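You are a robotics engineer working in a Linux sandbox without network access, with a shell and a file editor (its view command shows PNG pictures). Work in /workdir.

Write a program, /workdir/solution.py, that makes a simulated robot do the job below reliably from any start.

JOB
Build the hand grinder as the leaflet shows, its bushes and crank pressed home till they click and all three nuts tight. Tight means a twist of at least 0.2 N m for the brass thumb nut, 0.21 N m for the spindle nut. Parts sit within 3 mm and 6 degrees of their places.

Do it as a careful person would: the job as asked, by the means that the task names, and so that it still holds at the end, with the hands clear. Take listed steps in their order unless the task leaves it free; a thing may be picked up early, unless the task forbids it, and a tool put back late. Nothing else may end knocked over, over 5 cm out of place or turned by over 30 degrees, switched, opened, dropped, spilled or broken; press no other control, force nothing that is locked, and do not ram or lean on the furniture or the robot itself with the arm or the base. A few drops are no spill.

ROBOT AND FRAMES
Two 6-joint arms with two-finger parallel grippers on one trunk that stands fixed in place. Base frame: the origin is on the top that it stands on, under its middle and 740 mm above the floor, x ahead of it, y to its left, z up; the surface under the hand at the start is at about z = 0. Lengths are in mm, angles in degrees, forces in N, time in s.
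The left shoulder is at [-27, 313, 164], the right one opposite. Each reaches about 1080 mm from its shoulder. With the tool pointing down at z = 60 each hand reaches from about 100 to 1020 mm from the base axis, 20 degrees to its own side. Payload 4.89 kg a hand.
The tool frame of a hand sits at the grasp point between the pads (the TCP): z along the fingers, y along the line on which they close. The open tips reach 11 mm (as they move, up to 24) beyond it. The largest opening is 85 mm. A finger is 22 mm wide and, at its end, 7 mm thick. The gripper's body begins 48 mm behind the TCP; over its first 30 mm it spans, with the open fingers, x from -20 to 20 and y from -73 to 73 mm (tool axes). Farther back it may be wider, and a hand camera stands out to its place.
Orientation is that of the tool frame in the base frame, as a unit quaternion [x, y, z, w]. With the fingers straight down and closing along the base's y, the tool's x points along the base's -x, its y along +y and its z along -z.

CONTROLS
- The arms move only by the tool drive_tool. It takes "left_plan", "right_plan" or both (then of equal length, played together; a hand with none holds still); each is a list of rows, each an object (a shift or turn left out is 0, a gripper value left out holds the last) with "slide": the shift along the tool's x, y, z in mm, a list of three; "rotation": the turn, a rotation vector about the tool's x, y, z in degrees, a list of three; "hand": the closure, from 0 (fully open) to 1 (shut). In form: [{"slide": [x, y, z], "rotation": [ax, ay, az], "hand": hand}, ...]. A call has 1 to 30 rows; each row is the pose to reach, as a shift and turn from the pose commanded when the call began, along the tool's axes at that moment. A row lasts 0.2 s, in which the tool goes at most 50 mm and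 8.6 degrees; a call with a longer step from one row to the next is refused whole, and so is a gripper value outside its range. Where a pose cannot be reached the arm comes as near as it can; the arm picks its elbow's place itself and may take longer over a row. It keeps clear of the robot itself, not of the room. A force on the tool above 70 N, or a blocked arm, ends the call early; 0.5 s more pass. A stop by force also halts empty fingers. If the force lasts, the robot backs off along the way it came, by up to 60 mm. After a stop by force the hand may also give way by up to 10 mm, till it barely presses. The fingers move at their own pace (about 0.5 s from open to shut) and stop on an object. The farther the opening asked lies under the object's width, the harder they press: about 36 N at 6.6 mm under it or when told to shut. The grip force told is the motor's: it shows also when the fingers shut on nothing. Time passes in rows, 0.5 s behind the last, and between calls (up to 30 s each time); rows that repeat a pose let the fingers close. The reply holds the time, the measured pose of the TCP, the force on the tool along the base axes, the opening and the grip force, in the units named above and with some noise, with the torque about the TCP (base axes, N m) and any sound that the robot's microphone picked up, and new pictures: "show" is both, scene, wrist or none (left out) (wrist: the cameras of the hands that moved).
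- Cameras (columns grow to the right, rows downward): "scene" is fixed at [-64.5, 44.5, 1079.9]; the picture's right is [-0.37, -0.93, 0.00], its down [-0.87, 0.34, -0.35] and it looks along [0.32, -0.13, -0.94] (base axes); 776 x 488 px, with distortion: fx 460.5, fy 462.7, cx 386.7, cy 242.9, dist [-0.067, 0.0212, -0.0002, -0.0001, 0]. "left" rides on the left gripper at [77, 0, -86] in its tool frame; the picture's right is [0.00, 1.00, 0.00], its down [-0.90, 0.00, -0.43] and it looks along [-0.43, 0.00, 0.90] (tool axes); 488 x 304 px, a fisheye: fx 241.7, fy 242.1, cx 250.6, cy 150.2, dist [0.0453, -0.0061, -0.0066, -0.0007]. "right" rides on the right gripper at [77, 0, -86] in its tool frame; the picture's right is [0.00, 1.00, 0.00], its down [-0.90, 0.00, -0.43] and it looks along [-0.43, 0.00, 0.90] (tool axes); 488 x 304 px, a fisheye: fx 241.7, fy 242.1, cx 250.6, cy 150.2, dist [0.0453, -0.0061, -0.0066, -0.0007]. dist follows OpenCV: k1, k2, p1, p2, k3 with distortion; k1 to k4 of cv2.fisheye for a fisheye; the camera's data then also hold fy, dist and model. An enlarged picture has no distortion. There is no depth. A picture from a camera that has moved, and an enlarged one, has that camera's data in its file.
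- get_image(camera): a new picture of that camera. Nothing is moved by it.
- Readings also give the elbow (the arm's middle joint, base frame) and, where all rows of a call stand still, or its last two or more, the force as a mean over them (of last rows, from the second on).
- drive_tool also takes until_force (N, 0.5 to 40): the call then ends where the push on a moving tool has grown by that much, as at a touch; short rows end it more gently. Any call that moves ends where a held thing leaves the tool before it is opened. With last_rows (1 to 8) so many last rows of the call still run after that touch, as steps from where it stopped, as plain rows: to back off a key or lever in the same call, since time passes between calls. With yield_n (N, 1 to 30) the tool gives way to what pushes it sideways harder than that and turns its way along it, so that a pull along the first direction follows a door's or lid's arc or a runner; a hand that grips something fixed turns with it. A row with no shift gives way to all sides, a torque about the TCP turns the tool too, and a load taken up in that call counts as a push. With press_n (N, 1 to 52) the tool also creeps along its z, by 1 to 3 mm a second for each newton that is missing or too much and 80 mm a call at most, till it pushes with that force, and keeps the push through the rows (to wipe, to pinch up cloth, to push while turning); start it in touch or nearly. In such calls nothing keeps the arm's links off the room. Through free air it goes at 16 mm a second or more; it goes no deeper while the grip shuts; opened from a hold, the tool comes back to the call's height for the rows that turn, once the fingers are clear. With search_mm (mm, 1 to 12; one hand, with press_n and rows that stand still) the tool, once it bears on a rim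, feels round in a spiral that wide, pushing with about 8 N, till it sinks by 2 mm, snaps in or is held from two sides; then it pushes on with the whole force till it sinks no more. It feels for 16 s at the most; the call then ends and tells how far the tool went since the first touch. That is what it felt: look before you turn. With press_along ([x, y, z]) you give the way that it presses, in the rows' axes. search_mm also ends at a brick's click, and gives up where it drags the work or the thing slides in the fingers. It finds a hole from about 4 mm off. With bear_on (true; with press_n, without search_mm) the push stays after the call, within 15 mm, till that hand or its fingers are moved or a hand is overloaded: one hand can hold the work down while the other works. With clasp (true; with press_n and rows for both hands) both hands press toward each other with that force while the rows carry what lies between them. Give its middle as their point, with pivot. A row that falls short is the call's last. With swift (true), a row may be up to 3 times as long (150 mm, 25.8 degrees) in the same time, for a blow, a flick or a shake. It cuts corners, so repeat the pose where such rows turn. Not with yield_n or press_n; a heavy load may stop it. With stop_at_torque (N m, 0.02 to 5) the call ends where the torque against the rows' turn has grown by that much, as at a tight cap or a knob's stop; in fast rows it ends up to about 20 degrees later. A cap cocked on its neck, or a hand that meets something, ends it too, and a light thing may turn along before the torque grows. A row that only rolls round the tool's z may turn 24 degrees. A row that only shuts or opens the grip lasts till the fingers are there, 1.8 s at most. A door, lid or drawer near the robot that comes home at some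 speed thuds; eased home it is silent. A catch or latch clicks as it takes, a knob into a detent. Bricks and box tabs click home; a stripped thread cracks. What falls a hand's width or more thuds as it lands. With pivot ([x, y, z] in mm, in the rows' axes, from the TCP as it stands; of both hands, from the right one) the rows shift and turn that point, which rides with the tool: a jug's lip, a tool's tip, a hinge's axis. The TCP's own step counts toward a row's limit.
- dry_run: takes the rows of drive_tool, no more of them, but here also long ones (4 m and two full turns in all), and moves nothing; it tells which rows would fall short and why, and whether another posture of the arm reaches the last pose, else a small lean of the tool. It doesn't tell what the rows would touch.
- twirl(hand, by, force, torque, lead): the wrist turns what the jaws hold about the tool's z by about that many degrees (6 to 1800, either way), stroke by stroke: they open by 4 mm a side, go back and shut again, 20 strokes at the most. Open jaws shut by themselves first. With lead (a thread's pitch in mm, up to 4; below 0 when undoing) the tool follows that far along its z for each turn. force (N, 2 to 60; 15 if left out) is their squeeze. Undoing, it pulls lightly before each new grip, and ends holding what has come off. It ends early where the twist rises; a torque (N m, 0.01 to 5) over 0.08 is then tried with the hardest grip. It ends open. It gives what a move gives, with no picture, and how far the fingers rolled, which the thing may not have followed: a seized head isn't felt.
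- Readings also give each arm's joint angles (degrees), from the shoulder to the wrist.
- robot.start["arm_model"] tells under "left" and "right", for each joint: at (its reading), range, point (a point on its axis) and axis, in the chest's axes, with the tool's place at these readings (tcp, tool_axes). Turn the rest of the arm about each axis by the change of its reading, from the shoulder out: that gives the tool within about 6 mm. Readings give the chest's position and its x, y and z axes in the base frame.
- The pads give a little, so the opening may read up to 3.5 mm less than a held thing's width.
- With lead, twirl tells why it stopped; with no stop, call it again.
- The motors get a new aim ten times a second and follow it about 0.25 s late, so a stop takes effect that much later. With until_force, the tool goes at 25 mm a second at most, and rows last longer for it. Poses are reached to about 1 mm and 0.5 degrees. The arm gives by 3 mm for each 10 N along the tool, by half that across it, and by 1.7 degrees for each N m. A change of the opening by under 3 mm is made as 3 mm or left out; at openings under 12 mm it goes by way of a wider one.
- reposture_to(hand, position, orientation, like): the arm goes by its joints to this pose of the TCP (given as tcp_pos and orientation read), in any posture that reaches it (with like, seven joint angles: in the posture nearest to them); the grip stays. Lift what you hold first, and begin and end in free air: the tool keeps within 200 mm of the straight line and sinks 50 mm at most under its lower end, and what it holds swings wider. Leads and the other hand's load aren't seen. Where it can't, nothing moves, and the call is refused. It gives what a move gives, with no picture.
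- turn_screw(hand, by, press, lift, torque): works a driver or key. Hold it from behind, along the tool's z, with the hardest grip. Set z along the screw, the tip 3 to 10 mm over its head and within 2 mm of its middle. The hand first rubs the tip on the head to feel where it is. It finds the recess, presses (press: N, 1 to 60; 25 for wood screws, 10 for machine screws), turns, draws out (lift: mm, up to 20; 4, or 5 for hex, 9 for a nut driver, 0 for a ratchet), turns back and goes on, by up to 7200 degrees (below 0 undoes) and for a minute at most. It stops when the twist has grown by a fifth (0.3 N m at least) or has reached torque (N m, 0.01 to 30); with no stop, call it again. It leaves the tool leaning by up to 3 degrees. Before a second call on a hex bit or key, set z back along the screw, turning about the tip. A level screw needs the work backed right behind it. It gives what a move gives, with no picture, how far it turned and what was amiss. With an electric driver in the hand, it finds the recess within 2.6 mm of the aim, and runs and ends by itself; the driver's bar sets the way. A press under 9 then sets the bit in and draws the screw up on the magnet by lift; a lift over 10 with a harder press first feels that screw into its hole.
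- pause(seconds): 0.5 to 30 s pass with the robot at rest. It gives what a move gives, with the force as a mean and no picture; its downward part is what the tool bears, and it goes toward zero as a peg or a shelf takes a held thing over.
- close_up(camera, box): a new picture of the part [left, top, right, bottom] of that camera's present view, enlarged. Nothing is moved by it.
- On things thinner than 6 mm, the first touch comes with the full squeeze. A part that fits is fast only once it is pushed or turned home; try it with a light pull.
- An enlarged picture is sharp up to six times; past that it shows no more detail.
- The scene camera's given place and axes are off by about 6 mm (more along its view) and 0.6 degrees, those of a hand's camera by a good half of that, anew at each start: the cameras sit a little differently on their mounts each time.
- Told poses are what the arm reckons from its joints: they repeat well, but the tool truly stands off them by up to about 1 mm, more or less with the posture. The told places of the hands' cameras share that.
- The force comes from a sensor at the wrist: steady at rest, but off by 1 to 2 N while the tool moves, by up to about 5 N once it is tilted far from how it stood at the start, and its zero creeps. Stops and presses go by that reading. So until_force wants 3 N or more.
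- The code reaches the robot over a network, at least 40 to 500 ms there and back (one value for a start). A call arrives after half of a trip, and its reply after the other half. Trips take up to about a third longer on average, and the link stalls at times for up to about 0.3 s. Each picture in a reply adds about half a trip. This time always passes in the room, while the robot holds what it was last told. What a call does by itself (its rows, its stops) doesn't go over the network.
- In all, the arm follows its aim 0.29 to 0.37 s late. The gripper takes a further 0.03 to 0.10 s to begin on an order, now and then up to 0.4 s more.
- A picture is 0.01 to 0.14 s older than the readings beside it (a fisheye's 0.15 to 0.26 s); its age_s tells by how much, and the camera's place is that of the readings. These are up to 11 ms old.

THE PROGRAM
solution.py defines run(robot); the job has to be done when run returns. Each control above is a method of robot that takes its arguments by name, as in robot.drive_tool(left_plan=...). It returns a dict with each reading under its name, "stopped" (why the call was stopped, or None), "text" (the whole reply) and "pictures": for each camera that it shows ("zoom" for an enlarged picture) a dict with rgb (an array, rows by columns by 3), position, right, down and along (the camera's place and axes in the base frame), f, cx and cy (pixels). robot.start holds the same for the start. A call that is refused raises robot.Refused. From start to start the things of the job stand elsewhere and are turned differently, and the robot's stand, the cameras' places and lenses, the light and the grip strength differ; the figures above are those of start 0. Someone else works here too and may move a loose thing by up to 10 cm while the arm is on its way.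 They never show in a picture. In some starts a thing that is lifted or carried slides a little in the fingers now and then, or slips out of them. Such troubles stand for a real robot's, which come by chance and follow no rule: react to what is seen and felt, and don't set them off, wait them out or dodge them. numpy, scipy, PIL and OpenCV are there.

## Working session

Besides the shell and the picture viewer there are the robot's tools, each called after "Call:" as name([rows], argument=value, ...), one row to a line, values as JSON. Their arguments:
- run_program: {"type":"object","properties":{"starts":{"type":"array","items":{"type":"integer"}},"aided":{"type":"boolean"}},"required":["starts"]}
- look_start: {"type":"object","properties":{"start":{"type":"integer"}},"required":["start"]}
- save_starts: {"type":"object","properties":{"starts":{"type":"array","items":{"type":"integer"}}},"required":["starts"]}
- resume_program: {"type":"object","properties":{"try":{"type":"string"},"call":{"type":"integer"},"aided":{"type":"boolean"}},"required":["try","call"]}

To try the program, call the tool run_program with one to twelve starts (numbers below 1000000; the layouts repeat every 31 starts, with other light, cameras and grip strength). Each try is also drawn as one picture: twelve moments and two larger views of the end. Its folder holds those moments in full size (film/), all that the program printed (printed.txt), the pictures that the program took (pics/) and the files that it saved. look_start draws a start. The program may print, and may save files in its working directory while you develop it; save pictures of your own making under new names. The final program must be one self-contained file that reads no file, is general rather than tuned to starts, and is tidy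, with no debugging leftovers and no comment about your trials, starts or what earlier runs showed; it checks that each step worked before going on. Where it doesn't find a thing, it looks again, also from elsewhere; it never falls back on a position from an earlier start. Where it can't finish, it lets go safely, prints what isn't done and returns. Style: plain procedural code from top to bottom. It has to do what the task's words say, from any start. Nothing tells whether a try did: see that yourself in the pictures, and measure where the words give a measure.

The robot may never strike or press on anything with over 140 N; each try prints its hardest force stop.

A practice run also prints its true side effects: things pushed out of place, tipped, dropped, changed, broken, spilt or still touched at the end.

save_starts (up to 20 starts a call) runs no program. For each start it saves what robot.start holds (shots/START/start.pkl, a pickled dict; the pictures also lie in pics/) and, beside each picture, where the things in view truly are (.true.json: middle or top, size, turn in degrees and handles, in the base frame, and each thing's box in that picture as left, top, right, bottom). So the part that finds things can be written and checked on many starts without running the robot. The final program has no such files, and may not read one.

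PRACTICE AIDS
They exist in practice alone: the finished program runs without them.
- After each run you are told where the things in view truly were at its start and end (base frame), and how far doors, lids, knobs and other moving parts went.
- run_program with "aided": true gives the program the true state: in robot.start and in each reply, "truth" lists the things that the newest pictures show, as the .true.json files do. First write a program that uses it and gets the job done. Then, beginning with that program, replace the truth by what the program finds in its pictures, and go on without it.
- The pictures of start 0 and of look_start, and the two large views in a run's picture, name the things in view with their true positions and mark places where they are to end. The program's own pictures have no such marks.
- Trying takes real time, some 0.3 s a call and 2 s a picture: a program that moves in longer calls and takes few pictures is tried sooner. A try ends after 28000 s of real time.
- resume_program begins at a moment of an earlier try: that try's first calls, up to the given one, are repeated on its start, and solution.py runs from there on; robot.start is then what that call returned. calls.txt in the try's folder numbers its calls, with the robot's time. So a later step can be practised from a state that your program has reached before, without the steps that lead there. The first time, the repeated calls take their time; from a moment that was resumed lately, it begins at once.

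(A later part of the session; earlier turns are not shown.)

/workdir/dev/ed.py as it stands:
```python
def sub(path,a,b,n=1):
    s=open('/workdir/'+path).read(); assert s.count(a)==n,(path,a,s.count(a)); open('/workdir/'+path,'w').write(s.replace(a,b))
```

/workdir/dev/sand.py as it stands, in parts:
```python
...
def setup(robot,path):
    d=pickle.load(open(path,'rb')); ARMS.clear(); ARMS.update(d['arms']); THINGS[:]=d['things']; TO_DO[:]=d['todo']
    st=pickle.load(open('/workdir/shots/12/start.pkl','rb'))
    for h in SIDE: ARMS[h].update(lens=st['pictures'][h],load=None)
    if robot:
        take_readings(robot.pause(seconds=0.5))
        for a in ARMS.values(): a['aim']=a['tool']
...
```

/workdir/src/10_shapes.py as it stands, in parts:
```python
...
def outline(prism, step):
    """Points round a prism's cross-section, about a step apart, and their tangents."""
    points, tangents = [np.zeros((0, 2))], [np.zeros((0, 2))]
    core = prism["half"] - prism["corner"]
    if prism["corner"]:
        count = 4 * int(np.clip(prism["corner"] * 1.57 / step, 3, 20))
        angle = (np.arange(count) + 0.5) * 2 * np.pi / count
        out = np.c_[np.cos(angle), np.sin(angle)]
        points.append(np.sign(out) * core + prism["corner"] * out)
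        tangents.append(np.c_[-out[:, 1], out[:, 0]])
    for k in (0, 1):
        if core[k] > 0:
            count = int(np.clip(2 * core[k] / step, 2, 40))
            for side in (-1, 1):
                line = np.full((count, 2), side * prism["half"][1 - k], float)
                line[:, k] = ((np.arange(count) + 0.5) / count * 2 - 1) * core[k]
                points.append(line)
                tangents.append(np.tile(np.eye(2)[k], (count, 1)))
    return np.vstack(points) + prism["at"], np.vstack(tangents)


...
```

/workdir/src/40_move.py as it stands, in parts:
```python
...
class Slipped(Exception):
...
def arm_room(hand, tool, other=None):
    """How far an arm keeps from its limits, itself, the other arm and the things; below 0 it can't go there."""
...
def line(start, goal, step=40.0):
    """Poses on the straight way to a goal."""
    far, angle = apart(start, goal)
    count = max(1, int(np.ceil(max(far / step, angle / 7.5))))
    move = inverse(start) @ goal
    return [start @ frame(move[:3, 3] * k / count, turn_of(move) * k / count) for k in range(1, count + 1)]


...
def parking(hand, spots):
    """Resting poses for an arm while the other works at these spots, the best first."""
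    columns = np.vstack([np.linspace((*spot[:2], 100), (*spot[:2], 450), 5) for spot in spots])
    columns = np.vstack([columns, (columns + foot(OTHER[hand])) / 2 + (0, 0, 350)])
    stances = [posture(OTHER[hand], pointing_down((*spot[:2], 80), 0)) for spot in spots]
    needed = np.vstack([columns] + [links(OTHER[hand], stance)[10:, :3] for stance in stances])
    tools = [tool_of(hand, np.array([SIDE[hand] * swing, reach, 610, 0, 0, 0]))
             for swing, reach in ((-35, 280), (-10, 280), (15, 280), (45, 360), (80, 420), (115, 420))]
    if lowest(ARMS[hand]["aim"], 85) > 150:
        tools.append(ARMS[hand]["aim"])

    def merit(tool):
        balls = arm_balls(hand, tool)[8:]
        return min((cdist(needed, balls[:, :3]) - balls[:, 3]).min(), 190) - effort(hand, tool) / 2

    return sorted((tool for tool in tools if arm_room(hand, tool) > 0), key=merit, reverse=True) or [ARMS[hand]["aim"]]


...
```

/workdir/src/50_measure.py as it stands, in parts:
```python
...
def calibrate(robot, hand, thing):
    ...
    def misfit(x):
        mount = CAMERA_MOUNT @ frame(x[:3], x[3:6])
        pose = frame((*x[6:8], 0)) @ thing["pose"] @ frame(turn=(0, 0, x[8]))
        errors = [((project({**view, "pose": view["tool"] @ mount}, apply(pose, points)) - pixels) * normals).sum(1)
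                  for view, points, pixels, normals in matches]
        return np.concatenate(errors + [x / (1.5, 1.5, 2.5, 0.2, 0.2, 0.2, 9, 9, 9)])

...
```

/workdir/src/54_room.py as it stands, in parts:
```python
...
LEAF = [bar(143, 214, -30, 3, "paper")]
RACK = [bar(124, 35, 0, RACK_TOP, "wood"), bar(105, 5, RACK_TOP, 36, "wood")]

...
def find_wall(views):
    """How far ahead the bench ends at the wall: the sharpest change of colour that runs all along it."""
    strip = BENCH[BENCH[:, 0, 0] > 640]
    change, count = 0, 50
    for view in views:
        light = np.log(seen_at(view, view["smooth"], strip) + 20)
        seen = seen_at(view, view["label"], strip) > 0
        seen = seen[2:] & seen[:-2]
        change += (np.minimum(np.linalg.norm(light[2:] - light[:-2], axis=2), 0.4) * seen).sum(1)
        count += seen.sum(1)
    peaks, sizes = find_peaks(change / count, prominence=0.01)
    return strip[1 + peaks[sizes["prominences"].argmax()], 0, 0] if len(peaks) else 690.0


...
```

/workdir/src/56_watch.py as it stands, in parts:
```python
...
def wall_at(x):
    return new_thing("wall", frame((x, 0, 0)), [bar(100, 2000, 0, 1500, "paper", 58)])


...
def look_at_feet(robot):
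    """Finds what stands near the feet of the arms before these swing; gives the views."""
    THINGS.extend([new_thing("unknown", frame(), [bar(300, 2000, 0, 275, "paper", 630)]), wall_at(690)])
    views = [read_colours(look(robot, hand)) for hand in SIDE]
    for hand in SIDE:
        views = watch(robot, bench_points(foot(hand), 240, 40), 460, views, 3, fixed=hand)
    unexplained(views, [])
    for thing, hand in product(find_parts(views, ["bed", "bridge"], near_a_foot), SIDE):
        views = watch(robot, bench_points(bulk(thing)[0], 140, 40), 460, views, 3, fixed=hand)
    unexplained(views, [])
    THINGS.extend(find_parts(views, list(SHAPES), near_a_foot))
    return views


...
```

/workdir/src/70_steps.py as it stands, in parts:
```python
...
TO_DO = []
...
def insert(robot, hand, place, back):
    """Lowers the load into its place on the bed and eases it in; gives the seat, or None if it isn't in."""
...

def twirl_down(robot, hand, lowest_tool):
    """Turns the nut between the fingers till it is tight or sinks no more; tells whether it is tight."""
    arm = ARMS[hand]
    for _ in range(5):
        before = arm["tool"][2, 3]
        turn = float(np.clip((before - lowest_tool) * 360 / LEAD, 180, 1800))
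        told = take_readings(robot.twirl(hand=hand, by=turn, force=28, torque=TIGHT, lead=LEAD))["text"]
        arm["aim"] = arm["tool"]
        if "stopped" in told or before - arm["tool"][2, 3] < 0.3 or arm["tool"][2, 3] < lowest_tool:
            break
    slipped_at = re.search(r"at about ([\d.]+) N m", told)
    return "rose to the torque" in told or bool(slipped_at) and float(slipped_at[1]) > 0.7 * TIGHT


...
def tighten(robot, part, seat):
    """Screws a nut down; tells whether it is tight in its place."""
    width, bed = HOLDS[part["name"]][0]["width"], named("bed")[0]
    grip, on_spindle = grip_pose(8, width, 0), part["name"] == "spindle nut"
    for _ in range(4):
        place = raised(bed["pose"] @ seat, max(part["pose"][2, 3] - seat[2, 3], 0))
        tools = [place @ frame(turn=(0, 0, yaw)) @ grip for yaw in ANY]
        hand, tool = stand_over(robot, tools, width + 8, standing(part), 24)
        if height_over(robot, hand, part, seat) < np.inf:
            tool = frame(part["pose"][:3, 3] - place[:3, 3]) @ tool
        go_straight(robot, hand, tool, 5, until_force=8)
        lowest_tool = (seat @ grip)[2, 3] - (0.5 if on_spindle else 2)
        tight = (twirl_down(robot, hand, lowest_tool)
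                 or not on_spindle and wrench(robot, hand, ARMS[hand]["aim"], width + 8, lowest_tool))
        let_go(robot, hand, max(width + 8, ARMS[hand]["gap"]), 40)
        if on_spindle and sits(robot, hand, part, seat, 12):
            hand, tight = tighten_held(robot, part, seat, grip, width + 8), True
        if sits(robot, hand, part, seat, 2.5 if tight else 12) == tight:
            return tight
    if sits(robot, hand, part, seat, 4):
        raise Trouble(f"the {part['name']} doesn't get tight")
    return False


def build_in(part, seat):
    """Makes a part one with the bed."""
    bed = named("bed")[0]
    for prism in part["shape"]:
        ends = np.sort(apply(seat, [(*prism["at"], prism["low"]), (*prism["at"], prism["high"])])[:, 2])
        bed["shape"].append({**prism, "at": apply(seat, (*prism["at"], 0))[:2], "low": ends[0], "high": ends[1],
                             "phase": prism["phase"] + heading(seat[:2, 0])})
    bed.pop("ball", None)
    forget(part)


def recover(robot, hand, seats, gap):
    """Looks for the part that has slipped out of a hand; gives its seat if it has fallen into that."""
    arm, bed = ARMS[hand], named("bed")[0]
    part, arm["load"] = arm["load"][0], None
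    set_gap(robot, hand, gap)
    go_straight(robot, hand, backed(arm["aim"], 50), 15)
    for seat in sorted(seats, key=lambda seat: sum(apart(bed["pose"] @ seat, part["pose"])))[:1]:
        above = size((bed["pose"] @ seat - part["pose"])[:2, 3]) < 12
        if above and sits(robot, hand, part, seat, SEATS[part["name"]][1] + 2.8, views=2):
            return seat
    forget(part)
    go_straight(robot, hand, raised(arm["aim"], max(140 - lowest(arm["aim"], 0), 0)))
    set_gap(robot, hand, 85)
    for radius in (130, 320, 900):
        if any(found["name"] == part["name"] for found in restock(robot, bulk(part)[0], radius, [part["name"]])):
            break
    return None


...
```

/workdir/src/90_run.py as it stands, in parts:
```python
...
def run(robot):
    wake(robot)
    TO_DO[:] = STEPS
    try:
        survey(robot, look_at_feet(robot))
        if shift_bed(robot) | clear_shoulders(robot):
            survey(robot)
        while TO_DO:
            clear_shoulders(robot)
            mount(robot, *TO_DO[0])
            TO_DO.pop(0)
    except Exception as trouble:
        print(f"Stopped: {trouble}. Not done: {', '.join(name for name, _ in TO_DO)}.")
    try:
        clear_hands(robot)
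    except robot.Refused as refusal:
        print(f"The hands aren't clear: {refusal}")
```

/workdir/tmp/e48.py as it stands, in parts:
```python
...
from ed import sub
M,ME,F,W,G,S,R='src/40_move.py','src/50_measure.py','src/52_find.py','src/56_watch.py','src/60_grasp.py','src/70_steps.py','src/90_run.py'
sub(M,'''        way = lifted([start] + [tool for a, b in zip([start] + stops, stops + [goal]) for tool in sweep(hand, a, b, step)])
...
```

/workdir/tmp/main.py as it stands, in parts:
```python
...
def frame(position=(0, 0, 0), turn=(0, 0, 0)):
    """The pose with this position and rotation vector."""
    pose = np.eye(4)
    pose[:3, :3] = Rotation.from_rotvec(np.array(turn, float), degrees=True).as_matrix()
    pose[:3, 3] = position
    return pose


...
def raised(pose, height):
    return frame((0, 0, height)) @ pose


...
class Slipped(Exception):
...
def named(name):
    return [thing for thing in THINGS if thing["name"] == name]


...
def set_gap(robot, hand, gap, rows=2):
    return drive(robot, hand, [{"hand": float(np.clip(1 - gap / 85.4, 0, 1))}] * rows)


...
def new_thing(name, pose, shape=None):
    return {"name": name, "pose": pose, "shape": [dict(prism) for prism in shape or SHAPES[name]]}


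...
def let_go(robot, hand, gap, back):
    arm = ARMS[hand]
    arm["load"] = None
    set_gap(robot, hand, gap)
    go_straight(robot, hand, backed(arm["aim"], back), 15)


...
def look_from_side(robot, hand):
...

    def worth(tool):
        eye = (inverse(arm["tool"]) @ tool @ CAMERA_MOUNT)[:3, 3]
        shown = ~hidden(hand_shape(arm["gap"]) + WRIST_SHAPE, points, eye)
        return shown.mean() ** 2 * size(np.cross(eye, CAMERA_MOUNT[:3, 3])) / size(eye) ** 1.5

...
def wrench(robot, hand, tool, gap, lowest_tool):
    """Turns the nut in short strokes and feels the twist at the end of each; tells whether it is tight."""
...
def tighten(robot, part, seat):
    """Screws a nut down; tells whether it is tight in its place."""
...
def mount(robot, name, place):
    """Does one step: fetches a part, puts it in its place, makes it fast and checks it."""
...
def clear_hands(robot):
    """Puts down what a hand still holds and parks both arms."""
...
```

```bash
cd /workdir; for r in runs/04[2367]_start*; do echo -n "$(basename $r): "; grep -E '^\[[0-9]+ [0-9]+s\] +twirl (left|right)' $r/log.txt | sed -E "s/.*'by': ([0-9]+).*\[(.*)\]$/\1 \2/" | awk '{ s=$1; if ($0 ~ /rose to the torque/) s=s"!"; else if ($0 ~ /at about/) s=s"~"; printf "%s ", s}'; echo; done | tail -32
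```

```text
043_start0: [450 [452 [454! [499 [501 [503 [515! [647 [649 [651 [653 
043_start10: [417 [419 [421 [433! [477 [479 [481! [600 [602 [604 [606 
043_start12: [434 [436 [438! [476 [478 [480! [611 [613 [615 [617 
043_start14: [448 [450 [452 [466! [510 [512 [514 [516 [528! [661 [663 [665 [667 [669 
043_start15: [422 [424 [426 [428! [474 [476 [478 [490! [616 [618 [620 
043_start16: 
043_start8: [497 [499 [501! [547 [549 [551 [563! [732 [734 
043_start9: [431 [433 [435 [437 [449 [461! [509 [511 [513! [669 [671 [673 [675 
046_start62: [585 [587 [589! [759 [761 [763 [775 [777 [779 [791! [989 [991 
046_start63: [592 [594 [596! [642 [644 [646! [836 [838 
046_start64: [512 [514 [516 [518! [556 [558 [560! [713 [715 [717 [719 
046_start65: [558 [560 [562 [574! [613 [615 [617! [781 [783 [785 [787 
046_start66: 
046_start67: [831 [833 [835! [875 [877 [879! 
046_start68: 
046_start70: [559 [561 [563! [607 [609 [611! [784 [786 [788 
046_start71: [475 [477 [479! [524 [526 [528! [765 [767 [769 [771 
046_start73: [578 [580 [582! [628 [630 [632! 
046_start75: [571 [573 [575 [587 [589 [591 [603 [605! [675 [677 [679 [681! [834 [836 [838 
046_start80: [562 [564 [566! [608 [610 [612! [770 [772 [774 [776 
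047_start100: [702 [704 [706! [755 [757 [759! [930 [932 [934 
047_start103: [497 [499 [501! [546 [548 [550! [703 [705 [707 
047_start105: [586 [588 [590! [634 [636 [638! [819 [821 [823 [825 
047_start107: [581 [583 [585 [599 [611! [657 [659 [661! [843 [845 [847 [849 
047_start108: [486 [488 [490! [536 [538 [540! [715 [717 [719 
047_start109: [518 [520 [522 [535 [547 [560 [596! [643 [645 [647 [649 [661! [847 [849 [851 [853 
047_start112: [791 [793 [795 [797! [846 [848 [850 [852! [1032 [1034 [1036 [1038 
047_start93: [630 [632 [634! [679 [681 [683! 
047_start94: [564 [566 [568 [570 [572! [622 [624 [626! [783 [785 [787 [789 
047_start96: [492 [494 [496! [563 [565 [567! [750 [752 [754 [756 
047_start97: [494 [496 [498! [573 [575 [577! [747 [749 [751 
047_start98: [625 [627 [629! [669 [671 [673! [854 [856 [858 [860 
```

```bash
cd /workdir; cat > dev/nut.py <<'EOF'
import sys,re
for r in sys.argv[1:]:
    print('==',r); cur=''
    for l in open(f'/workdir/runs/{r}/log.txt'):
        m=re.match(r'\[(\d+) (\d+)s\]\s*(.*)',l)
        if not m: continue
        n,t,b=m.groups()
        if b.startswith('tighten('): cur=f"#{n} {b[8:17]} "
        elif not cur: continue
        elif b.startswith('twirl ') :
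            z=re.search(r'p=\[.*?, .*?, (.*?)\]',b)[1]; ro=re.search(r'rolled: (\d+)',b)[1]; by=re.search(r"'by': (\d+)",b)[1]
            cur+=f"T{by}/{ro}@{z}"+('!' if 'rose to' in b else '~'+b[b.index('stopped'):][:150] if 'stopped' in b else '')+' '
        elif "'stroke'" in b: cur+=re.search(r'T=\[.*?, .*?, (.*?)\]',b)[1].replace('0.','.')+' '
        elif b.startswith('height_over'):
            x=re.search(r'yaw(\S+) z\[(\S+),',b); cur+=f"<y{x[1][:-2]} z{x[2][:-2]}> " if x else '<?> '
        elif b.startswith('wrench('): cur+='W'+re.search(r'-> (\w)',b)[1]+' '
        elif b.startswith('tighten ->'): print(cur,b[8:17]); cur=''
EOF
python dev/nut.py 048_start{124,125,126,127,130,132,133,135,137,140,141,142} | cut -c1-520
```

```text
== 048_start124
#540 thumb nut <y-82 z88> T1800/1050@116.6 T1671/900@113.7 T836/229@112.6! <y-113 z81>  -> True  
#590 thumb nut <y159 z88> T1800/1070@117.7 T1800/900@115.2 T1268/467@114.0 T922/252@113.7! <y124 z81>  -> True  
#741 spindle n <?> T1800/1040@151.8 T1528/900@149.9 T981/900@148.7 T635/636@148.8 <?> .1 .3 .18 .21 .62 WT <?>  -> True  
== 048_start125
#453 thumb nut <y-148 z88> T1800/1060@117.5 T1800/900@113.9 T894/281@112.6! <y120 z81>  -> True  
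#517 thumb nut <y-19 z88> T1800/1040@116.9 T1758/900@114.3 T1009/225@113.2! <y-52 z81>  -> True  
#645 spindle n <y-154 z123> T1800/1040@151.3 T1384/900@147.8 T376/376@146.1 <y47 z115> .09 .2 .33 .2 .55 WT <y-82 z115>  -> True  
== 048_start126
#388 thumb nut <y-63 z88> T1800/1040@116.7 T1700/900@112.9 T606/545@110.5 .05 .03 .06 .05 .07 .02 -.05 -.07 -.02 -.02 -.01 .01 WF <y-97 z81> <y-97 z81> T548/428@111.6! <y-99 z81>  -> True  
#494 thumb nut <y94 z88> T1800/1050@116.0 T1498/900@112.4 T462/434@110.8! <y63 z81>  -> True  
#624 spindle n <?> T1800/1050@150.1 T1038/900@147.8 T376/376@146.1 <?> .07 .2 .26 .32 WT <?>  -> True  
== 048_start127
#655 thumb nut <y-96 z88> T1800/1040@116.9 T1758/900@114.6 T1095/465@114.5! <y-126 z81>  -> True  
#700 thumb nut <y89 z88> T1800/1050@115.9 T1470/900@111.9 T318/318@110.7 .17 .14 .1 .1 .11 .11 .06 .04 .03 .06 .01 -.01 WF <y57 z81> <y57 z81> T663/426@113.1 .17 .15 .31 .2 .3 .16 .28 .31 WT <y53 z81>  -> True  
#937 spindle n <?> T1800/1040@149.5 T866/866@145.8 <?> .04 .04 .04 .03 .04 .02 .03 .03 .04 .03 .04 .08 .24 .26 .45 WT <?>  -> True  
== 048_start130
#482 thumb nut <y-85 z88> T1800/1060@117.2 T1800/900@113.3 T721/225@112.2! <y-120 z81>  -> True  
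#533 thumb nut <y-65 z88> T1800/1050@115.5 T1354/900@111.1 T180/180@110.7 .06 .2 -.02 .07 .01 .01 -.15 .02 .03 -.01 .06 .03 WF <y-99 z81> <y-99 z81> T346/0@112.3! <y-99 z81>  -> True  
#731 spindle n <?> T1800/1060@150.0 T1010/900@147.1 T180/180@146.4 <?> .04 .02 .03 .02 .05 .14 .32 .15 .39 WT <?>  -> True  
== 048_start132
#410 thumb nut <y-87 z88> T1800/1050@117.4 T1800/900@114.2 T980/477@114.2 .18 .18 .14 .16 .18 .18 .06 .13 .05 .14 .06 .09 .11 .1 .09 .04 .05 .08 -.02 .06 .05 .06 .04 .02 .05 .01 -.03 -.09 .02 .04 -.01 .02 .12 .09 .08 .1 .09 .1 .09 .07 .07 .08 .09 .06 WF <y-126 z81> <y-126 z81> T663/628@112.3 T433/0@112.2! <y-128 z81>  -> True  
#653 thumb nut <y148 z88> T1800/1050@117.0 T1786/900@114.2 T980/408@113.2 T692/0@113.4! <y114 z81>  -> True  
#795 spindle n <?> T1800/1050@149.9 T981/900@147.9 T405/405@147.6 T318/319@147.8 <?> .12 .18 .43 WT <?>  -> True  
== 048_start133
#442 thumb nut <y-78 z88> T1800/1060@116.6 T1671/900@113.4 T750/478@112.1! <y-109 z81>  -> True  
#494 thumb nut <y168 z88> T1800/1060@115.5 T1354/900@111.9 T318/318@110.9 T180/180@110.7 .19 .19 .16 .2 .2 .19 .22 .21 .24 .25 .26 .23 WF <y133 z81> <y133 z81> T462/203@111.7! <y132 z81>  -> True  
#713 spindle n <?> T1800/1050@149.0 T722/722@146.6 T180/180@146.4 <?> .02 .01 .03 .04 .02 .02 .01 .02 .02 .01 .01 .09 .19 .15 .52 WT <?>  -> True  
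== 048_start135
#690 thumb nut <y-102 z88> T1800/1050@117.8 T1800/900@114.5 T1066/467@113.5! <y-134 z81>  -> True  
#740 thumb nut <y168 z88> T1800/1050@117.6 T1800/900@114.8 T1153/332@114.3! <y137 z81>  -> True  
#874 spindle n <?> T1800/1060@150.3 T1096/900@149.1 T750/751@148.5 T578/578@148.7 <?> .11 .17 .32 .49 WT <?>  -> True  
== 048_start137
#582 thumb nut <y43 z88> T1800/1090@115.9 T1470/900@112.4 T462/419@111.1 T180/0@111.1! <y7 z81>  -> True  
#631 thumb nut <y-116 z88> T1800/1060@116.5 T1642/900@112.2 T404/225@111.0! <y-150 z81>  -> True  
#761 spindle n <?> T1800/1050@150.9 T1269/900@148.7 T635/636@147.2 T203/204@147.1 <?> .15 .22 .35 .4 WT <?>  -> True  
== 048_start140
#445 thumb nut <y-45 z88> T1800/1060@117.6 T1800/900@115.6 T1383/477@115.3 .0 .1 .09 -.01 .11 .06 .03 -.04 -.1 -.04 .0 -.06 .01 -.03 -.01 -.03 -.05 .0 -.01 -.03 .01 -.07 .04 -.01 .09 -.06 .03 -.07 .01 -.04 -.02 -.01 .03 .04 .02 .02 .02 -.03 .01 .08 .07 .03 .01 .04 .09 .12 -.03 .03 -.01 -.04 .06 .07 .13 .06 .12 WF <y-84 z81> <y-84 z81> T721/270@112.8! <y-84 z81>  -> True  
#769 thumb nut <y104 z88> T1800/1050@116.4 T1614/900@113.4 T750/750@112.6 T519/475@112.7 .19 .23 .14 .14 .19 .12 .1 .13 .16 .13 .11 .12 .11 .04 .08 .08 .1 .13 .12 .05 .01 .05 .07 -.02 -.02 .05 .07 .03 .04 -.06 WF <y65 z81> <y65 z81> T289/289@111.3 T180/180@110.3 .14 .18 .3 .16 .21 .22 .2 .22 .24 .23 .15 .26 WF <y62 z81> <y62 z81> T519/140@112.3! <y62 z81>  -> True  
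#1128 spindle n <?> T1800/1040@150.0 T1010/900@147.0 T180/180@146.2 <?> .03 .02 .05 .01 .04 .1 .17 .35 .35 WT <?>  -> True  
== 048_start141
#754 thumb nut <y-115 z88> T1800/1070@115.1 T1239/816@113.3 T721/302@111.2! <y-145 z81>  -> True  
#803 thumb nut <y27 z88> T1800/1050@116.1 T1527/900@113.0 T634/262@112.4! <y-1 z81>  -> True  
#936 spindle n <?> T1800/1050@149.7 T923/900@146.6 T180/180@146.0 <?> .01 .01 .03 .07 .16 .3 .31 .36 WT <?>  -> True  
== 048_start142
#528 thumb nut <y-34 z88> T1800/1080@116.2 T1556/900@113.3 T721/721@111.3 T180/180@110.6 .15 .09 .18 .13 .07 .08 .02 .1 .15 .07 .11 .06 WF <y-69 z81> <y-69 z81> T490/181@112.0! <y-70 z81>  -> True  
#640 thumb nut <y43 z88> T1800/1060@116.4 T1614/900@112.5 T490/245@112.0! <y14 z81>  -> True  
#778 spindle n <y50 z123> T1800/1040@152.1 T1614/900@149.0 T722/722@148.0 T434/434@148.1 <y-168 z115> .18 .25 .29 .47 WT <y95 z115>  -> True  
```

```bash
cd /workdir; awk '{n=substr($1,2)+0} n>=533 && n<=552' runs/048_start130/log.txt | cut -c1-330; sed -n '540,550p' runs/048_start130/calls.txt | cut -c1-200; cat dev/sand.py | head -40
```

```text
[533 1082s]   height_over(left thumb nut(313.8,165.2,88.4 t0.1 y67)s0.93 (-92.0,0.0,80.8 t0.0 y150)) -> 7.07 true[314.0, 165.0, 95.0] tilt0 yaw-65.0 z[88.0, 102.0]  
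[533 1082s]  tighten(thumb nut(313.8,164.9,87.8 t0.0 y67)s0.93 (-92.0,0.0,80.8 t0.0 y150)) 
[537 1086s]    measure(1views bed(325.6,73.7,0.0 t0.0 y-83)s0.67 0 [6]) -> 0.80 (325.7,73.6,-0.1 t0.0 y-83)  
[537 1086s]    measure(1views thumb nut(314.0,164.8,85.7 t0.0 y67)s0.93 0 [6]) -> 0.90 (314.0,164.8,87.6 t0.0 y67)  
[537 1086s]    measure(1views thumb nut(314.0,164.8,87.4 t0.0 y67)s0.93 0 [6]) -> 0.88 (314.0,164.9,87.7 t0.0 y67)  
[537 1086s]    measure(1views thumb nut(314.0,164.8,99.7 t0.0 y67)s0.93 0 [6]) -> 0.42 (314.0,164.8,98.8 t0.0 y67)  
[538 1086s]   height_over(left thumb nut(313.8,164.9,87.8 t0.0 y67)s0.93 (-92.0,0.0,80.8 t0.0 y150)) -> 6.89 true[314.0, 165.0, 95.0] tilt0 yaw-65.0 z[88.0, 102.0]  
[541 1156s]    truth [('grinder bed', [316.0, 72.0, 49.0], -83.0), ('pinion spindle', [332.0, 28.0, 76.0], 161.0), ('small grindstone', [201.0, -105.0, 8.0], 91.0)] 
[541 1156s]    twirl left {'hand': 'left', 'by': 1800.0, 'force': 28, 'torque': 0.4, 'lead': 1.25} p=[313.7, 165.3, 115.5] F=[0.1, -0.7, -0.7] T=[0.08, 0.03, -0.01] gap=39.2 ['fingers rolled: 1050.0', 'strokes: 7'] 
[543 1220s]    truth [('grinder bed', [316.0, 73.0, 49.0], -83.0), ('pinion spindle', [332.0, 28.0, 76.0], 161.0), ('small grindstone', [201.0, -105.0, 8.0], 91.0)] 
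[543 1220s]    twirl left {'hand': 'left', 'by': 1354.8884716179073, 'force': 28, 'torque': 0.4, 'lead': 1.25} p=[313.4, 165.1, 111.1] F=[0.1, -0.3, -0.5] T=[0.01, 0.02, 0.0] gap=39.2 ['fingers rolled: 900.0', 'strokes: 6'] 
[545 1238s]    truth [('grinder bed', [316.0, 73.0, 49.0], -83.0), ('pinion spindle', [331.0, 28.0, 76.0], 161.0), ('small grindstone', [201.0, -105.0, 8.0], 91.0)] 
[545 1238s]    twirl left {'hand': 'left', 'by': 180.0, 'force': 28, 'torque': 0.4, 'lead': 1.25} p=[313.3, 165.1, 110.7] F=[0.4, -0.3, -0.3] T=[0.02, 0.05, -0.01] gap=39.2 ['fingers rolled: 180.0', 'strokes: 2'] 
[545 1238s]   twirl_down(left 110.80) -> False   
[548 1243s]    drive_tool left {'stroke': 1} p=[313.1, 165.1, 110.8] F=[-0.4, 3.5, -0.4] T=[0.01, 0.0, 0.06] gap=26.0 [] 
[552 1252s]    drive_tool left {'stroke': 1} p=[313.1, 165.5, 110.5] F=[0.2, 3.0, -0.3] T=[0.34, -0.04, 0.2] gap=26.4 [] 
540 1155.6 s twirl
541 1155.7 s get_image
542 1220.3 s twirl
543 1220.4 s get_image
544 1238.2 s twirl
545 1238.3 s get_image
546 1239.6 s drive_tool
547 1241.4 s drive_tool
548 1243.4 s drive_tool
549 1245.6 s drive_tool
550 1248.0 s drive_tool
import sys; sys.path.insert(0,'/workdir/dev')
import drv, lib, pickle
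from lib import *
from drv import log, P
def setup(robot,path):
    d=pickle.load(open(path,'rb')); ARMS.clear(); ARMS.update(d['arms']); THINGS[:]=d['things']; TO_DO[:]=d['todo']
    st=pickle.load(open('/workdir/shots/12/start.pkl','rb'))
    for h in SIDE: ARMS[h].update(lens=st['pictures'][h],load=None)
    if robot:
        take_readings(robot.pause(seconds=0.5))
        for a in ARMS.values(): a['aim']=a['tool']
def tell(robot,*names):
    robot.truth={}
    for c in('scene','left','right'): robot.get_image(camera=c)
    print([(t['name'],t['centre'],t['yaw'],t['tilt']) for t in robot.truth.values() if any(w in t['name'] for w in names)])
def state(h):
    a=ARMS[h]; return f"{h} {P(a['tool'])} gap {a['gap']} F{a['force']} T{a['torque']}"
SWEEP=[rod(33,6,46,'grey'),rod(60,46,60,'grey'),rod(78,60,145,'grey'),rod(104,112,170,'grey'),rod(45,170,285,'grey')]
def plan(cands,nut_tools,things):
    out=[]
    for h in SIDE:
        o=OTHER[h]
        ns=sorted(nut_tools,key=lambda t:abs(posture(o,t)[5]))[0]
        far=tool_of(o,np.array([SIDE[o]*80,420,610,0,0,0]))
        for tag,tool,gap in cands:
            room=min(room_at(hand_points(backed(tool,b),gap),0,things) for b in(0,15,30,60))
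            if room<0.5: continue
            own=arm_room(h,tool,far)
            if own<0: continue
            a,b=links(h,posture(h,tool)),links(o,posture(o,ns))
            ll=(cdist(a[:,:3],b[:,:3])-a[:,3:]-b[:,3]).min()
            out.append((round(min(room,6)*3+min(own,30)+min(ll,60),1),h,tag,round(room,1),round(own),round(ll),tool,ns,gap))
    return sorted(out,key=lambda x:-x[0])
def options(mode):
    bed=named('bed')[0]; nut=bed['pose']@frame((46,0,122.5))
    nut_tools=[nut@frame(turn=(0,0,y))@grip_pose(8,30.6,0) for y in ANY]
    things=standing(*named('spindle nut'))+[new_thing('sweep',raised(nut,-7),SWEEP)]
    if mode=='stone': c=[((y,p,f),bed['pose']@frame((46,0,91),(0,0,y))@grip_pose(f,56,p,7.5),62) for y in ANY for p in(62,76,90,-62,-76,-90) for f in(2,6)]
    if mode=='trap': c=[((y,p,f),bed['pose']@frame((-92,0,81),(0,0,y))@grip_pose(f,26.6,p),34) for y in(0,180) for p in(0,6,-6) for f in(5,7)]
    if mode=='handle': c=[((y,p,f),bed['pose']@frame((-86,0,98),(0,0,y))@grip_pose(f,18,p),28) for y in ANY for p in(0,25,-25,50,-50) for f in(34,)]
```

```bash
cd /workdir; cat > solution.py <<'EOF'
import numpy as np
def run(robot):
    def nut():
        r=robot.get_image(camera='left')
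        ts=[t for t in r['truth'] if 'thumb' in t['name']]
        t=min(ts,key=lambda t:abs(t['centre'][1]-165)) if ts else None
        return t and t['yaw']
    def go(rows):
        return robot.drive_tool(left_plan=rows)
    go([{'slide':[0,0,-1.8]}]*2)
    for way,step,n in ((1,4,14),(1,4,14),(-1,3,14)):
        idle=robot.pause(seconds=0.5)['left_ft_torque'][2]
        r=go([{'hand':1}]*4); out=[f"shut {r['left_ft_torque'][2]-idle:.2f} y{nut()} grip {r['left_grip_force']}"]
        for k in range(n):
            r=go([{'rotation':[0,0,way*step]}]); out.append(f"{way*step*(k+1)}:{r['left_ft_torque'][2]-idle:.2f}/{nut()}/g{r['left_finger_gap']}")
        a=robot.pause(seconds=2)['left_ft_torque'][2]-idle
        print(' '.join(out),f'after2s {a:.2f}')
        go([{'hand':1-35/85.4}]*3); go([{'rotation':[0,0,-way*step*n*k/8]} for k in range(1,9)])
EOF
```

```text
(no output)
```

Call:
resume_program(try="048_start130", call=545, aided=true)

```text
start 130: the program ran to its end; ended at 1321 s after 103 calls; force stops 0; side effects: none; picture: runs/049_start130/film.png
truly, at the start (base frame, mm): grinder bed middle [317.0, 72.0, 49.0], turned -83.0 degrees; drive gear middle [547.0, 346.0, 46.0], turned 144.0 degrees; double gear middle [337.0, 446.0, 31.0], turned -143.0 degrees; pinion spindle middle [214.0, -36.0, 56.0], turned 150.0 degrees; spacer pillar middle [430.0, -170.0, 50.0], turned -90.0 degrees; spacer pillar middle [430.0, -225.0, 50.0], turned -90.0 degrees; bridge bar middle [429.0, 70.0, 5.0], turned -91.0 degrees; steel flange middle [198.0, 162.0, 4.0], turned -143.0 degrees; small grindstone middle [201.0, -105.0, 8.0], turned 91.0 degrees; steel flange middle [577.0, -217.0, 4.0], turned -111.0 degrees; tool rest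 middle [320.0, -368.0, 42.0], turned 149.0 degrees; bronze bush middle [178.0, 245.0, 11.0], turned -117.0 degrees; bronze bush middle [236.0, 250.0, 11.0], turned -97.0 degrees; bronze bush middle [280.0, 317.0, 11.0], turned 83.0 degrees; brass thumb nut middle [217.0, -232.0, 7.0], turned -110.0 degrees; brass thumb nut middle [135.0, -291.0, 7.0], turned -143.0 degrees
truly, at the end (base frame, mm): grinder bed middle [317.0, 71.0, 49.0], turned -83.0 degrees; drive gear middle [320.0, 117.0, 66.0], turned 110.0 degrees; double gear middle [326.0, 72.0, 54.0], turned -33.0 degrees; pinion spindle middle [332.0, 26.0, 76.0], turned 161.0 degrees; spacer pillar middle [314.0, 163.0, 43.0], turned -38.0 degrees; bridge bar middle [326.0, 72.0, 76.0], turned -83.0 degrees; steel flange middle [198.0, 162.0, 4.0], turned -143.0 degrees; small grindstone middle [201.0, -105.0, 8.0], turned 91.0 degrees; steel flange middle [577.0, -217.0, 4.0], turned -111.0 degrees; tool rest middle [320.0, -368.0, 42.0], turned 149.0 degrees; brass thumb nut middle [337.0, -19.0, 88.0], turned -119.0 degrees; brass thumb nut middle [314.0, 163.0, 88.0], turned -60.0 degrees; spindle nut middle [331.0, -232.0, 8.0], turned -171.0 degrees; hand crank middle [430.0, -359.0, 50.0], turned 90.0 degrees; gear block middle [403.0, 328.0, 12.0], turned -94.0 degrees; leaflet middle [590.0, 61.0, 133.0], turned -87.0 degrees
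shut 0.01 y-37.0 grip 39.1 4:0.04/-42.0/g26.0 8:0.01/-45.0/g26.0 12:0.04/-49.0/g26.0 16:0.03/-53.0/g26.0 20:0.03/-57.0/g26.0 24:0.06/-61.0/g26.0 28:0.08/-64.0/g26.0 32:0.08/-64.0/g26.0 36:0.08/-64.0/g26.0 40:0.04/-64.0/g26.0 44:0.06/-64.0/g26.0 48:0.04/-65.0/g26.0 52:0.07/-65.0/g26.0 56:0.06/-65.0/g26.0 after2s 0.05
shut 0.07 y-61.0 grip 38.4 4:0.15/-65.0/g26.8 8:0.17/-69.0/g26.8 12:0.21/-73.0/g26.8 16:0.27/-77.0/g26.8 20:0.29/-81.0/g26.8 24:0.27/-85.0/g26.8 28:0.44/-89.0/g26.8 32:0.48/-92.0/g26.8 36:0.44/-92.0/g27.2 40:0.38/-93.0/g27.2 44:0.31/-93.0/g26.8 48:0.24/-93.0/g26.8 52:0.26/-93.0/g26.4 56:0.45/-93.0/g26.4 after2s 0.32
shut 0.14 y-94.0 grip 38.4 -3:-0.05/-93.0/g26.4 -6:-0.08/-93.0/g26.0 -9:-0.30/-93.0/g26.0 -12:-0.25/-90.0/g26.0 -15:-0.24/-87.0/g26.0 -18:-0.19/-84.0/g26.0 -21:-0.14/-81.0/g26.0 -24:-0.14/-78.0/g26.0 -27:-0.13/-75.0/g26.0 -30:-0.11/-72.0/g26.0 -33:-0.10/-69.0/g26.0 -36:-0.10/-66.0/g26.0 -39:-0.11/-63.0/g26.0 -42:-0.10/-60.0/g26.0 after2s -0.08
```

```bash
cd /workdir; python dev/nut.py $(cd runs; ls -d 04[67]_start*) | grep thumb | sed -E 's/T1800\/1[0-9]+@[0-9.]+ //; s/@[0-9.]+//g; s/thumb nut//; s/ z8[0-9]//g' | python -c "
import sys,re
for l in sys.stdin:
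    y=[int(v) for v in re.findall(r'<y(-?\d+)>',l)]
    print((y[-1]-y[0]+180)%360-180 if len(y)>1 else '?', l.strip()[:170])
"
```

```text
-31 #577  <y-78> T1800/900 T1095/271! <y-109>  -> True
-36 #748  <y-78> T1326/900 T202/203 <y-96> <y-96> T634/377 T519/520 T180/180 <y-114> <y-114> T462/150! <y-114>  -> True
-28 #584  <y-150> T1786/890 T980/268! <y-178>  -> True
-27 #634  <y132> T1585/900 T634/459! <y105>  -> True
-35 #504  <y-64> T1800/900 T1124/477 T778/0! <y-99>  -> True
-33 #548  <y95> T1470/900 T375/347! <y62>  -> True
-32 #550  <y-114> T1556/900 T375/376 <y-146> <y-146> T375/7! <y-146>  -> True
-32 #605  <y91> T1441/900 T462/226! <y59>  -> True
-30 #822  <y-85> T1800/900 T1182/308! <y-115>  -> True
-28 #867  <y-156> T1556/900 T634/293! <y176>  -> True
-31 #551  <y-86> T1786/900 T577/227! <y-117>  -> True
-33 #599  <y148> T1800/900 T1239/421! <y115>  -> True
-33 #467  <y-79> T1614/900 T692/262! <y-112>  -> True
-33 #516  <y176> T1470/900 T663/229! <y143>  -> True
-29 #570  <y-58> T1786/900 T634/410! <y-87>  -> True
-27 #620  <y168> T1800/900 T1009/334! <y141>  -> True
-34 #563  <y24> T1268/900 T231/232 <y-3> <y-3> T548/548 T231/232 T180/180 <y-8> <y-8> T490/491 T231/164! <y-10>  -> True
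-32 #667  <y-99> T1642/910 T1009/696 T260/251! <y-131>  -> True
-35 #554  <y-40> T1800/900 T951/352! <y-75>  -> True
-34 #600  <y45> T1729/900 T807/228! <y11>  -> True
-37 #694  <y130> T1729/900 T519/227! <y93>  -> True
-37 #747  <y-116> T1614/900 T692/258! <y-153>  -> True
-34 #489  <y-38> T1800/900 T1182/225! <y-72>  -> True
-36 #538  <y55> T1800/900 T1326/251! <y19>  -> True
-36 #578  <y148> T1470/900 T548/253! <y112>  -> True
-36 #626  <y-49> T1800/900 T1326/253! <y-85>  -> True
-27 #573  <y22> T1066/900 T180/180 <y46> <y46> T519/519 <y-7> <y-7> T462/414! <y-5>  -> True
-27 #649  <y-64> T1470/900 T951/510! <y-91>  -> True
-34 #478  <y145> T1800/900 T1038/229! <y111>  -> True
-34 #528  <y78> T1800/900 T980/219! <y44>  -> True
-36 #510  <y-61> T1354/900 T289/289 <y-91> <y-91> T346/347 <y-93> <y-93> T634/592 <y-96> <y-96> T375/376 <y-97>  -> False
0 #588  <y-98> T721/173! <y-98>  -> True
-33 #635  <y-154> T1585/900 T721/556 T180/180 <y175> <y175> T519/178! <y173>  -> True
-29 #783  <y74> T1800/900 T865/477 T577/305! <y45>  -> True
-34 #838  <y116> T1800/900 T1182/477 T1009/0! <y82>  -> True
-35 #622  <y-64> T1700/900 T606/228! <y-99>  -> True
-35 #671  <y148> T1800/900 T778/279! <y113>  -> True
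-36 #556  <y-150> T1800/900 T721/536 T548/449 T180/0! <y174>  -> True
-32 #614  <y133> T1614/900 T577/421! <y101>  -> True
-35 #484  <y-93> T1800/900 T1066/306! <y-128>  -> True
-33 #555  <y86> T1441/900 T404/225! <y53>  -> True
-31 #486  <y104> T1800/900 T1585/441! <y73>  -> True
-30 #565  <y67> T1556/900 T462/369! <y37>  -> True
-32 #617  <y-85> T1800/900 T1153/279! <y-117>  -> True
-31 #661  <y-137> T1412/900 T404/235! <y-168>  -> True
```

```bash
cd /workdir; cat > tmp/e50.py <<'EOF'
import sys; sys.path.insert(0,'/workdir/dev')
from ed import sub
RM,W,S,R='src/54_room.py','src/56_watch.py','src/70_steps.py','src/90_run.py'
sub(S,'def twirl_down(robot, hand, lowest_tool):','def twirl_down(robot, hand, lowest_tool, squeeze):')
sub(S,'by=turn, force=28,','by=turn, force=squeeze,')
sub(S,'''    for _ in range(4):
        place = raised(bed["pose"] @ seat''','''    for squeeze in range(15, 60, 7):
        place = raised(bed["pose"] @ seat''')
sub(S,'''        lowest_tool = (seat @ grip)[2, 3] - (0.5 if on_spindle else 2)
        tight = (twirl_down(robot, hand, lowest_tool)
                 or not on_spindle and wrench(robot, hand, ARMS[hand]["aim"], width + 8, lowest_tool))
''','''        tight = twirl_down(robot, hand, (seat @ grip)[2, 3] - (0.5 if on_spindle else 2), squeeze)
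''')
sub(RM,'''RACK = [bar(124''','''SAFE_REACH = 690.0  # the hands keep this side of it for as long as the wall isn't found
RACK = [bar(124''')
sub(RM,'if len(peaks) else 690.0','if len(peaks) else SAFE_REACH')
sub(W,'''    THINGS.extend([new_thing("unknown", frame(), [bar(300, 2000, 0, 275, "paper", 630)]), wall_at(690)])''','''    THINGS.extend([new_thing("unknown", frame(), [bar(300, 2000, 0, 275, "paper", 630)]), wall_at(SAFE_REACH)])''')
sub(S,'''    part, arm["load"] = arm["load"][0], None
    set_gap(robot, hand, gap)
''','''    part, arm["load"] = arm["load"][0], None
    print(f"The {part['name']} has slipped out of the fingers.")
    set_gap(robot, hand, gap)
''')
sub(S,'''            build_in(part, seat)
            return
''','''            build_in(part, seat)
            return
        print(f"The {name} isn't in its place yet.")
''')
sub(R,'''            TO_DO.pop(0)
''','''            TO_DO.pop(0)
        print("The grinder is built.")
''')
EOF
python tmp/e50.py; cat src/*.py > solution.py; python -m py_compile solution.py; awk 'length>120' solution.py; python - <<'EOF'
import ast,re,builtins
src=open('/workdir/solution.py').read(); t=ast.parse(src)
top={}
for n in t.body:
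    if isinstance(n,(ast.FunctionDef,ast.ClassDef)): 
        if n.name in top: print('dup',n.name)
        top[n.name]=n
    elif isinstance(n,ast.Assign):
        for x in ast.walk(n):
            if isinstance(x,ast.Name) and isinstance(x.ctx,ast.Store): top[x.id]=n
    elif isinstance(n,(ast.Import,ast.ImportFrom)):
        for a in n.names: top[(a.asname or a.name).split('.')[0]]=n
loads={x.id for x in ast.walk(t) if isinstance(x,ast.Name) and isinstance(x.ctx,ast.Load)}
print('unused',[k for k in top if k not in loads])
for f in t.body:
    if isinstance(f,ast.FunctionDef):
        st={x.id for x in ast.walk(f) if isinstance(x,ast.Name) and isinstance(x.ctx,ast.Store)}|{x.arg for x in ast.walk(f) if isinstance(x,ast.arg)}|{x.name for x in ast.walk(f) if isinstance(x,(ast.FunctionDef,ast.ExceptHandler)) and x is not f}
        ld={x.id for x in ast.walk(f) if isinstance(x,ast.Name) and isinstance(x.ctx,ast.Load)}
        u=[k for k in ld if k not in st and k not in top and not hasattr(builtins,k)]
        n=[k for k in st if k not in ld and k not in('_',None)]
        sh=[k for k in st if k in top and isinstance(top[k],ast.FunctionDef)]
        if u or n or sh: print(f.name,'undef',u,'unused',n,'shadows',sh)
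print(re.findall(r'open\(|truth|pickle|/workdir',src))
EOF
grep -n '#' solution.py | grep -v -- '-----' | cut -c1-170
```

```text
unused ['run']
outline undef [] unused [] shadows ['line']
parking undef [] unused [] shadows ['merit']
calibrate undef [] unused [] shadows ['mount']
[]
63:# A shape is a list of upright prisms; those of colour "bore" are holes.
105:TOOTH = np.array([(-2.3, 1.85), (-1.2, 1.58), (-0.1, 1.35), (0.8, 0.9)])  # radial place, half width
232:HOUSING, HOUSING_ASIDE = 90.0, 140.0  # a ball round the shoulder's housing, which swings low over the bench
233:BULKY = np.repeat([0, 58, 0], [31, 7, 6])  # the radii with which the links at the forearm's end keep off things
302:# A view is an undistorted picture with its camera's pose and the hand that is in it.
456:# A thing is a dict with a name, a shape and a pose. A load is a thing and its pose in the tool frame.
561:# An arm's "aim" is the pose last commanded and its "tool" the pose last measured.
905:# Hues are log ratios of red to green and of green to blue, taken against those of the bench.
925:# The ways a part can rest: its tilt, and its turn about its own axis before that.
1192:SAFE_REACH = 690.0  # the hands keep this side of it for as long as the wall isn't found
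1286:SPREAD = 680.0  # the parts of the job lie no farther than this to either side of the bed
1603:# A hold is a stretch of a part that the pads may close on, at a place along the part's x. Its floor is
1604:# how low the fingers may come, and its turns are those that the hand may have about it.
1801:# A seat tells how deep a part goes in, how much of that is left to press or screw, how far the part
1802:# is turned to and fro to ease it in, and the turns that it may have on the bed.
1818:TIGHT = 0.4  # N m
```

```bash
cd /workdir; cat > tmp/e51.py <<'EOF'
import sys; sys.path.insert(0,'/workdir/dev')
from ed import sub
sub('src/10_shapes.py','''                line = np.full((count, 2), side * prism["half"][1 - k], float)
                line[:, k] = ((np.arange(count) + 0.5) / count * 2 - 1) * core[k]
                points.append(line)''','''                edge = np.full((count, 2), side * prism["half"][1 - k], float)
                edge[:, k] = ((np.arange(count) + 0.5) / count * 2 - 1) * core[k]
                points.append(edge)''')
sub('src/40_move.py','    def merit(tool):','    def worth(tool):')
sub('src/40_move.py','''    return sorted((tool for tool in tools if arm_room(hand, tool) > 0), key=merit,''','''    return sorted((tool for tool in tools if arm_room(hand, tool) > 0), key=worth,''')
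sub('src/50_measure.py','        mount = CAMERA_MOUNT @ frame(x[:3], x[3:6])','        camera = CAMERA_MOUNT @ frame(x[:3], x[3:6])')
sub('src/50_measure.py','view["tool"] @ mount}','view["tool"] @ camera}')
EOF
python tmp/e51.py; cat src/*.py > solution.py; python -m py_compile solution.py; awk 'length>120' solution.py; grep -n 'merit\|@ mount\|\bmount\b' solution.py | cut -c1-140; cp solution.py tmp/solution_v2.py; md5sum solution.py
```

```text
765:    lens, pose = arm["lens"], arm["tool"] @ arm["mount"]
807:        ARMS[hand] = {"mount": CAMERA_MOUNT, "lens": robot.start["pictures"][hand], "load": None, "slack": 4.0,
899:    arm.update(mount=CAMERA_MOUNT @ frame(best.x[:3], best.x[3:6]), slack=1.5)
1146:def merit(guess):
1165:    guesses.sort(key=merit, reverse=True)
1167:    return max((turned_to_fit(views, guess, [UP], (10, 5, 2)) for guess in best), key=merit)
1485:        view.update(pose=view["tool"] @ ARMS[view["hand"]]["mount"], slack=ARMS[view["hand"]]["slack"] + 0.5)
1525:        guesses[rest] = max(guesses.get(rest, guess), guess, key=merit)
1527:    return [*sorted(guesses.values(), key=merit, reverse=True)[:2], compare(views, name, part["pose"], 6),
1538:               for guess in sorted(guesses, key=merit, reverse=True)[:8]]
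1539:    return sorted(guesses, key=merit, reverse=True)[:4]
2278:def mount(robot, name, place):
2372:            mount(robot, *TO_DO[0])
ffb503809bd087bbb4014e8a84b511f4  solution.py
```

```bash
cd /workdir; ls runs/048_start130/c*.pkl | tr '\n' ' '; cat > solution.py <<'EOF'
import sys; sys.path.insert(0,'/workdir/dev')
import drv, lib, sand
from lib import *
def main(robot):
    sand.setup(robot,'/workdir/runs/048_start130/c498.pkl')
    bed=named('bed')[0]; seat=frame(TO_DO[0][1]); part=named('thumb nut')[0]; part['pose']=bed['pose']@seat
    let_go(robot,'left',40,40)
    print(lib.tighten(robot,part,seat)); build_in(part,seat); TO_DO.pop(0)
    while TO_DO:
        lib.mount(robot,*TO_DO[0]); TO_DO.pop(0)
    clear_hands(robot)
def run(robot): drv.run(robot,main)
EOF
```

```text
runs/048_start130/c168.pkl runs/048_start130/c208.pkl runs/048_start130/c249.pkl runs/048_start130/c277.pkl runs/048_start130/c322.pkl runs/048_start130/c354.pkl runs/048_start130/c385.pkl runs/048_start130/c418.pkl runs/048_start130/c448.pkl runs/048_start130/c498.pkl runs/048_start130/c612.pkl runs/048_start130/c640.pkl runs/048_start130/c673.pkl runs/048_start130/c703.pkl runs/048_start130/c805.pkl runs/048_start130/c834.pkl runs/048_start130/c95.pkl 
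```

Call:
resume_program(try="048_start130", call=545, aided=true)

```text
start 130: the program ran to its end; ended at 1984 s after 332 calls; force stops 0; side effects: none; picture: runs/050_start130/film.png
truly, at the start (base frame, mm): grinder bed middle [317.0, 72.0, 49.0], turned -83.0 degrees; drive gear middle [547.0, 346.0, 46.0], turned 144.0 degrees; double gear middle [337.0, 446.0, 31.0], turned -143.0 degrees; pinion spindle middle [214.0, -36.0, 56.0], turned 150.0 degrees; spacer pillar middle [430.0, -170.0, 50.0], turned -90.0 degrees; spacer pillar middle [430.0, -225.0, 50.0], turned -90.0 degrees; bridge bar middle [429.0, 70.0, 5.0], turned -91.0 degrees; steel flange middle [198.0, 162.0, 4.0], turned -143.0 degrees; small grindstone middle [201.0, -105.0, 8.0], turned 91.0 degrees; steel flange middle [577.0, -217.0, 4.0], turned -111.0 degrees; tool rest middle [320.0, -368.0, 42.0], turned 149.0 degrees; bronze bush middle [178.0, 245.0, 11.0], turned -117.0 degrees; bronze bush middle [236.0, 250.0, 11.0], turned -97.0 degrees; bronze bush middle [280.0, 317.0, 11.0], turned 83.0 degrees; brass thumb nut middle [217.0, -232.0, 7.0], turned -110.0 degrees; brass thumb nut middle [135.0, -291.0, 7.0], turned -143.0 degrees
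truly, at the end (base frame, mm): grinder bed middle [316.0, 73.0, 49.0], turned -83.0 degrees; drive gear middle [319.0, 119.0, 66.0], turned 95.0 degrees; double gear middle [325.0, 74.0, 54.0], turned 3.0 degrees; pinion spindle middle [331.0, 28.0, 76.0], turned 77.0 degrees; spacer pillar middle [337.0, -18.0, 43.0], turned -94.0 degrees; bridge bar middle [325.0, 74.0, 76.0], turned -83.0 degrees; steel flange middle [332.0, 28.0, 87.0], turned 100.0 degrees; small grindstone middle [331.0, 28.0, 99.0], turned 35.0 degrees; steel flange middle [331.0, 28.0, 111.0], turned 148.0 degrees; tool rest middle [288.0, 23.0, 57.0], turned 98.0 degrees; brass thumb nut middle [337.0, -17.0, 88.0], turned -119.0 degrees; brass thumb nut middle [313.0, 165.0, 88.0], turned -96.0 degrees; spindle nut middle [331.0, 28.0, 122.0], turned 42.0 degrees; hand crank middle [317.0, 139.0, 126.0], turned -83.0 degrees; regulator knob middle [255.0, 795.0, 10.0], turned -90.0 degrees; peg block middle [430.0, -270.0, 18.0], turned -90.0 degrees
True
todo 0 robot 1984s real 980s cpu 103s pics 40
```

```bash
cd /workdir; cat src/*.py > solution.py; md5sum solution.py
```

```text
ffb503809bd087bbb4014e8a84b511f4  solution.py
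```

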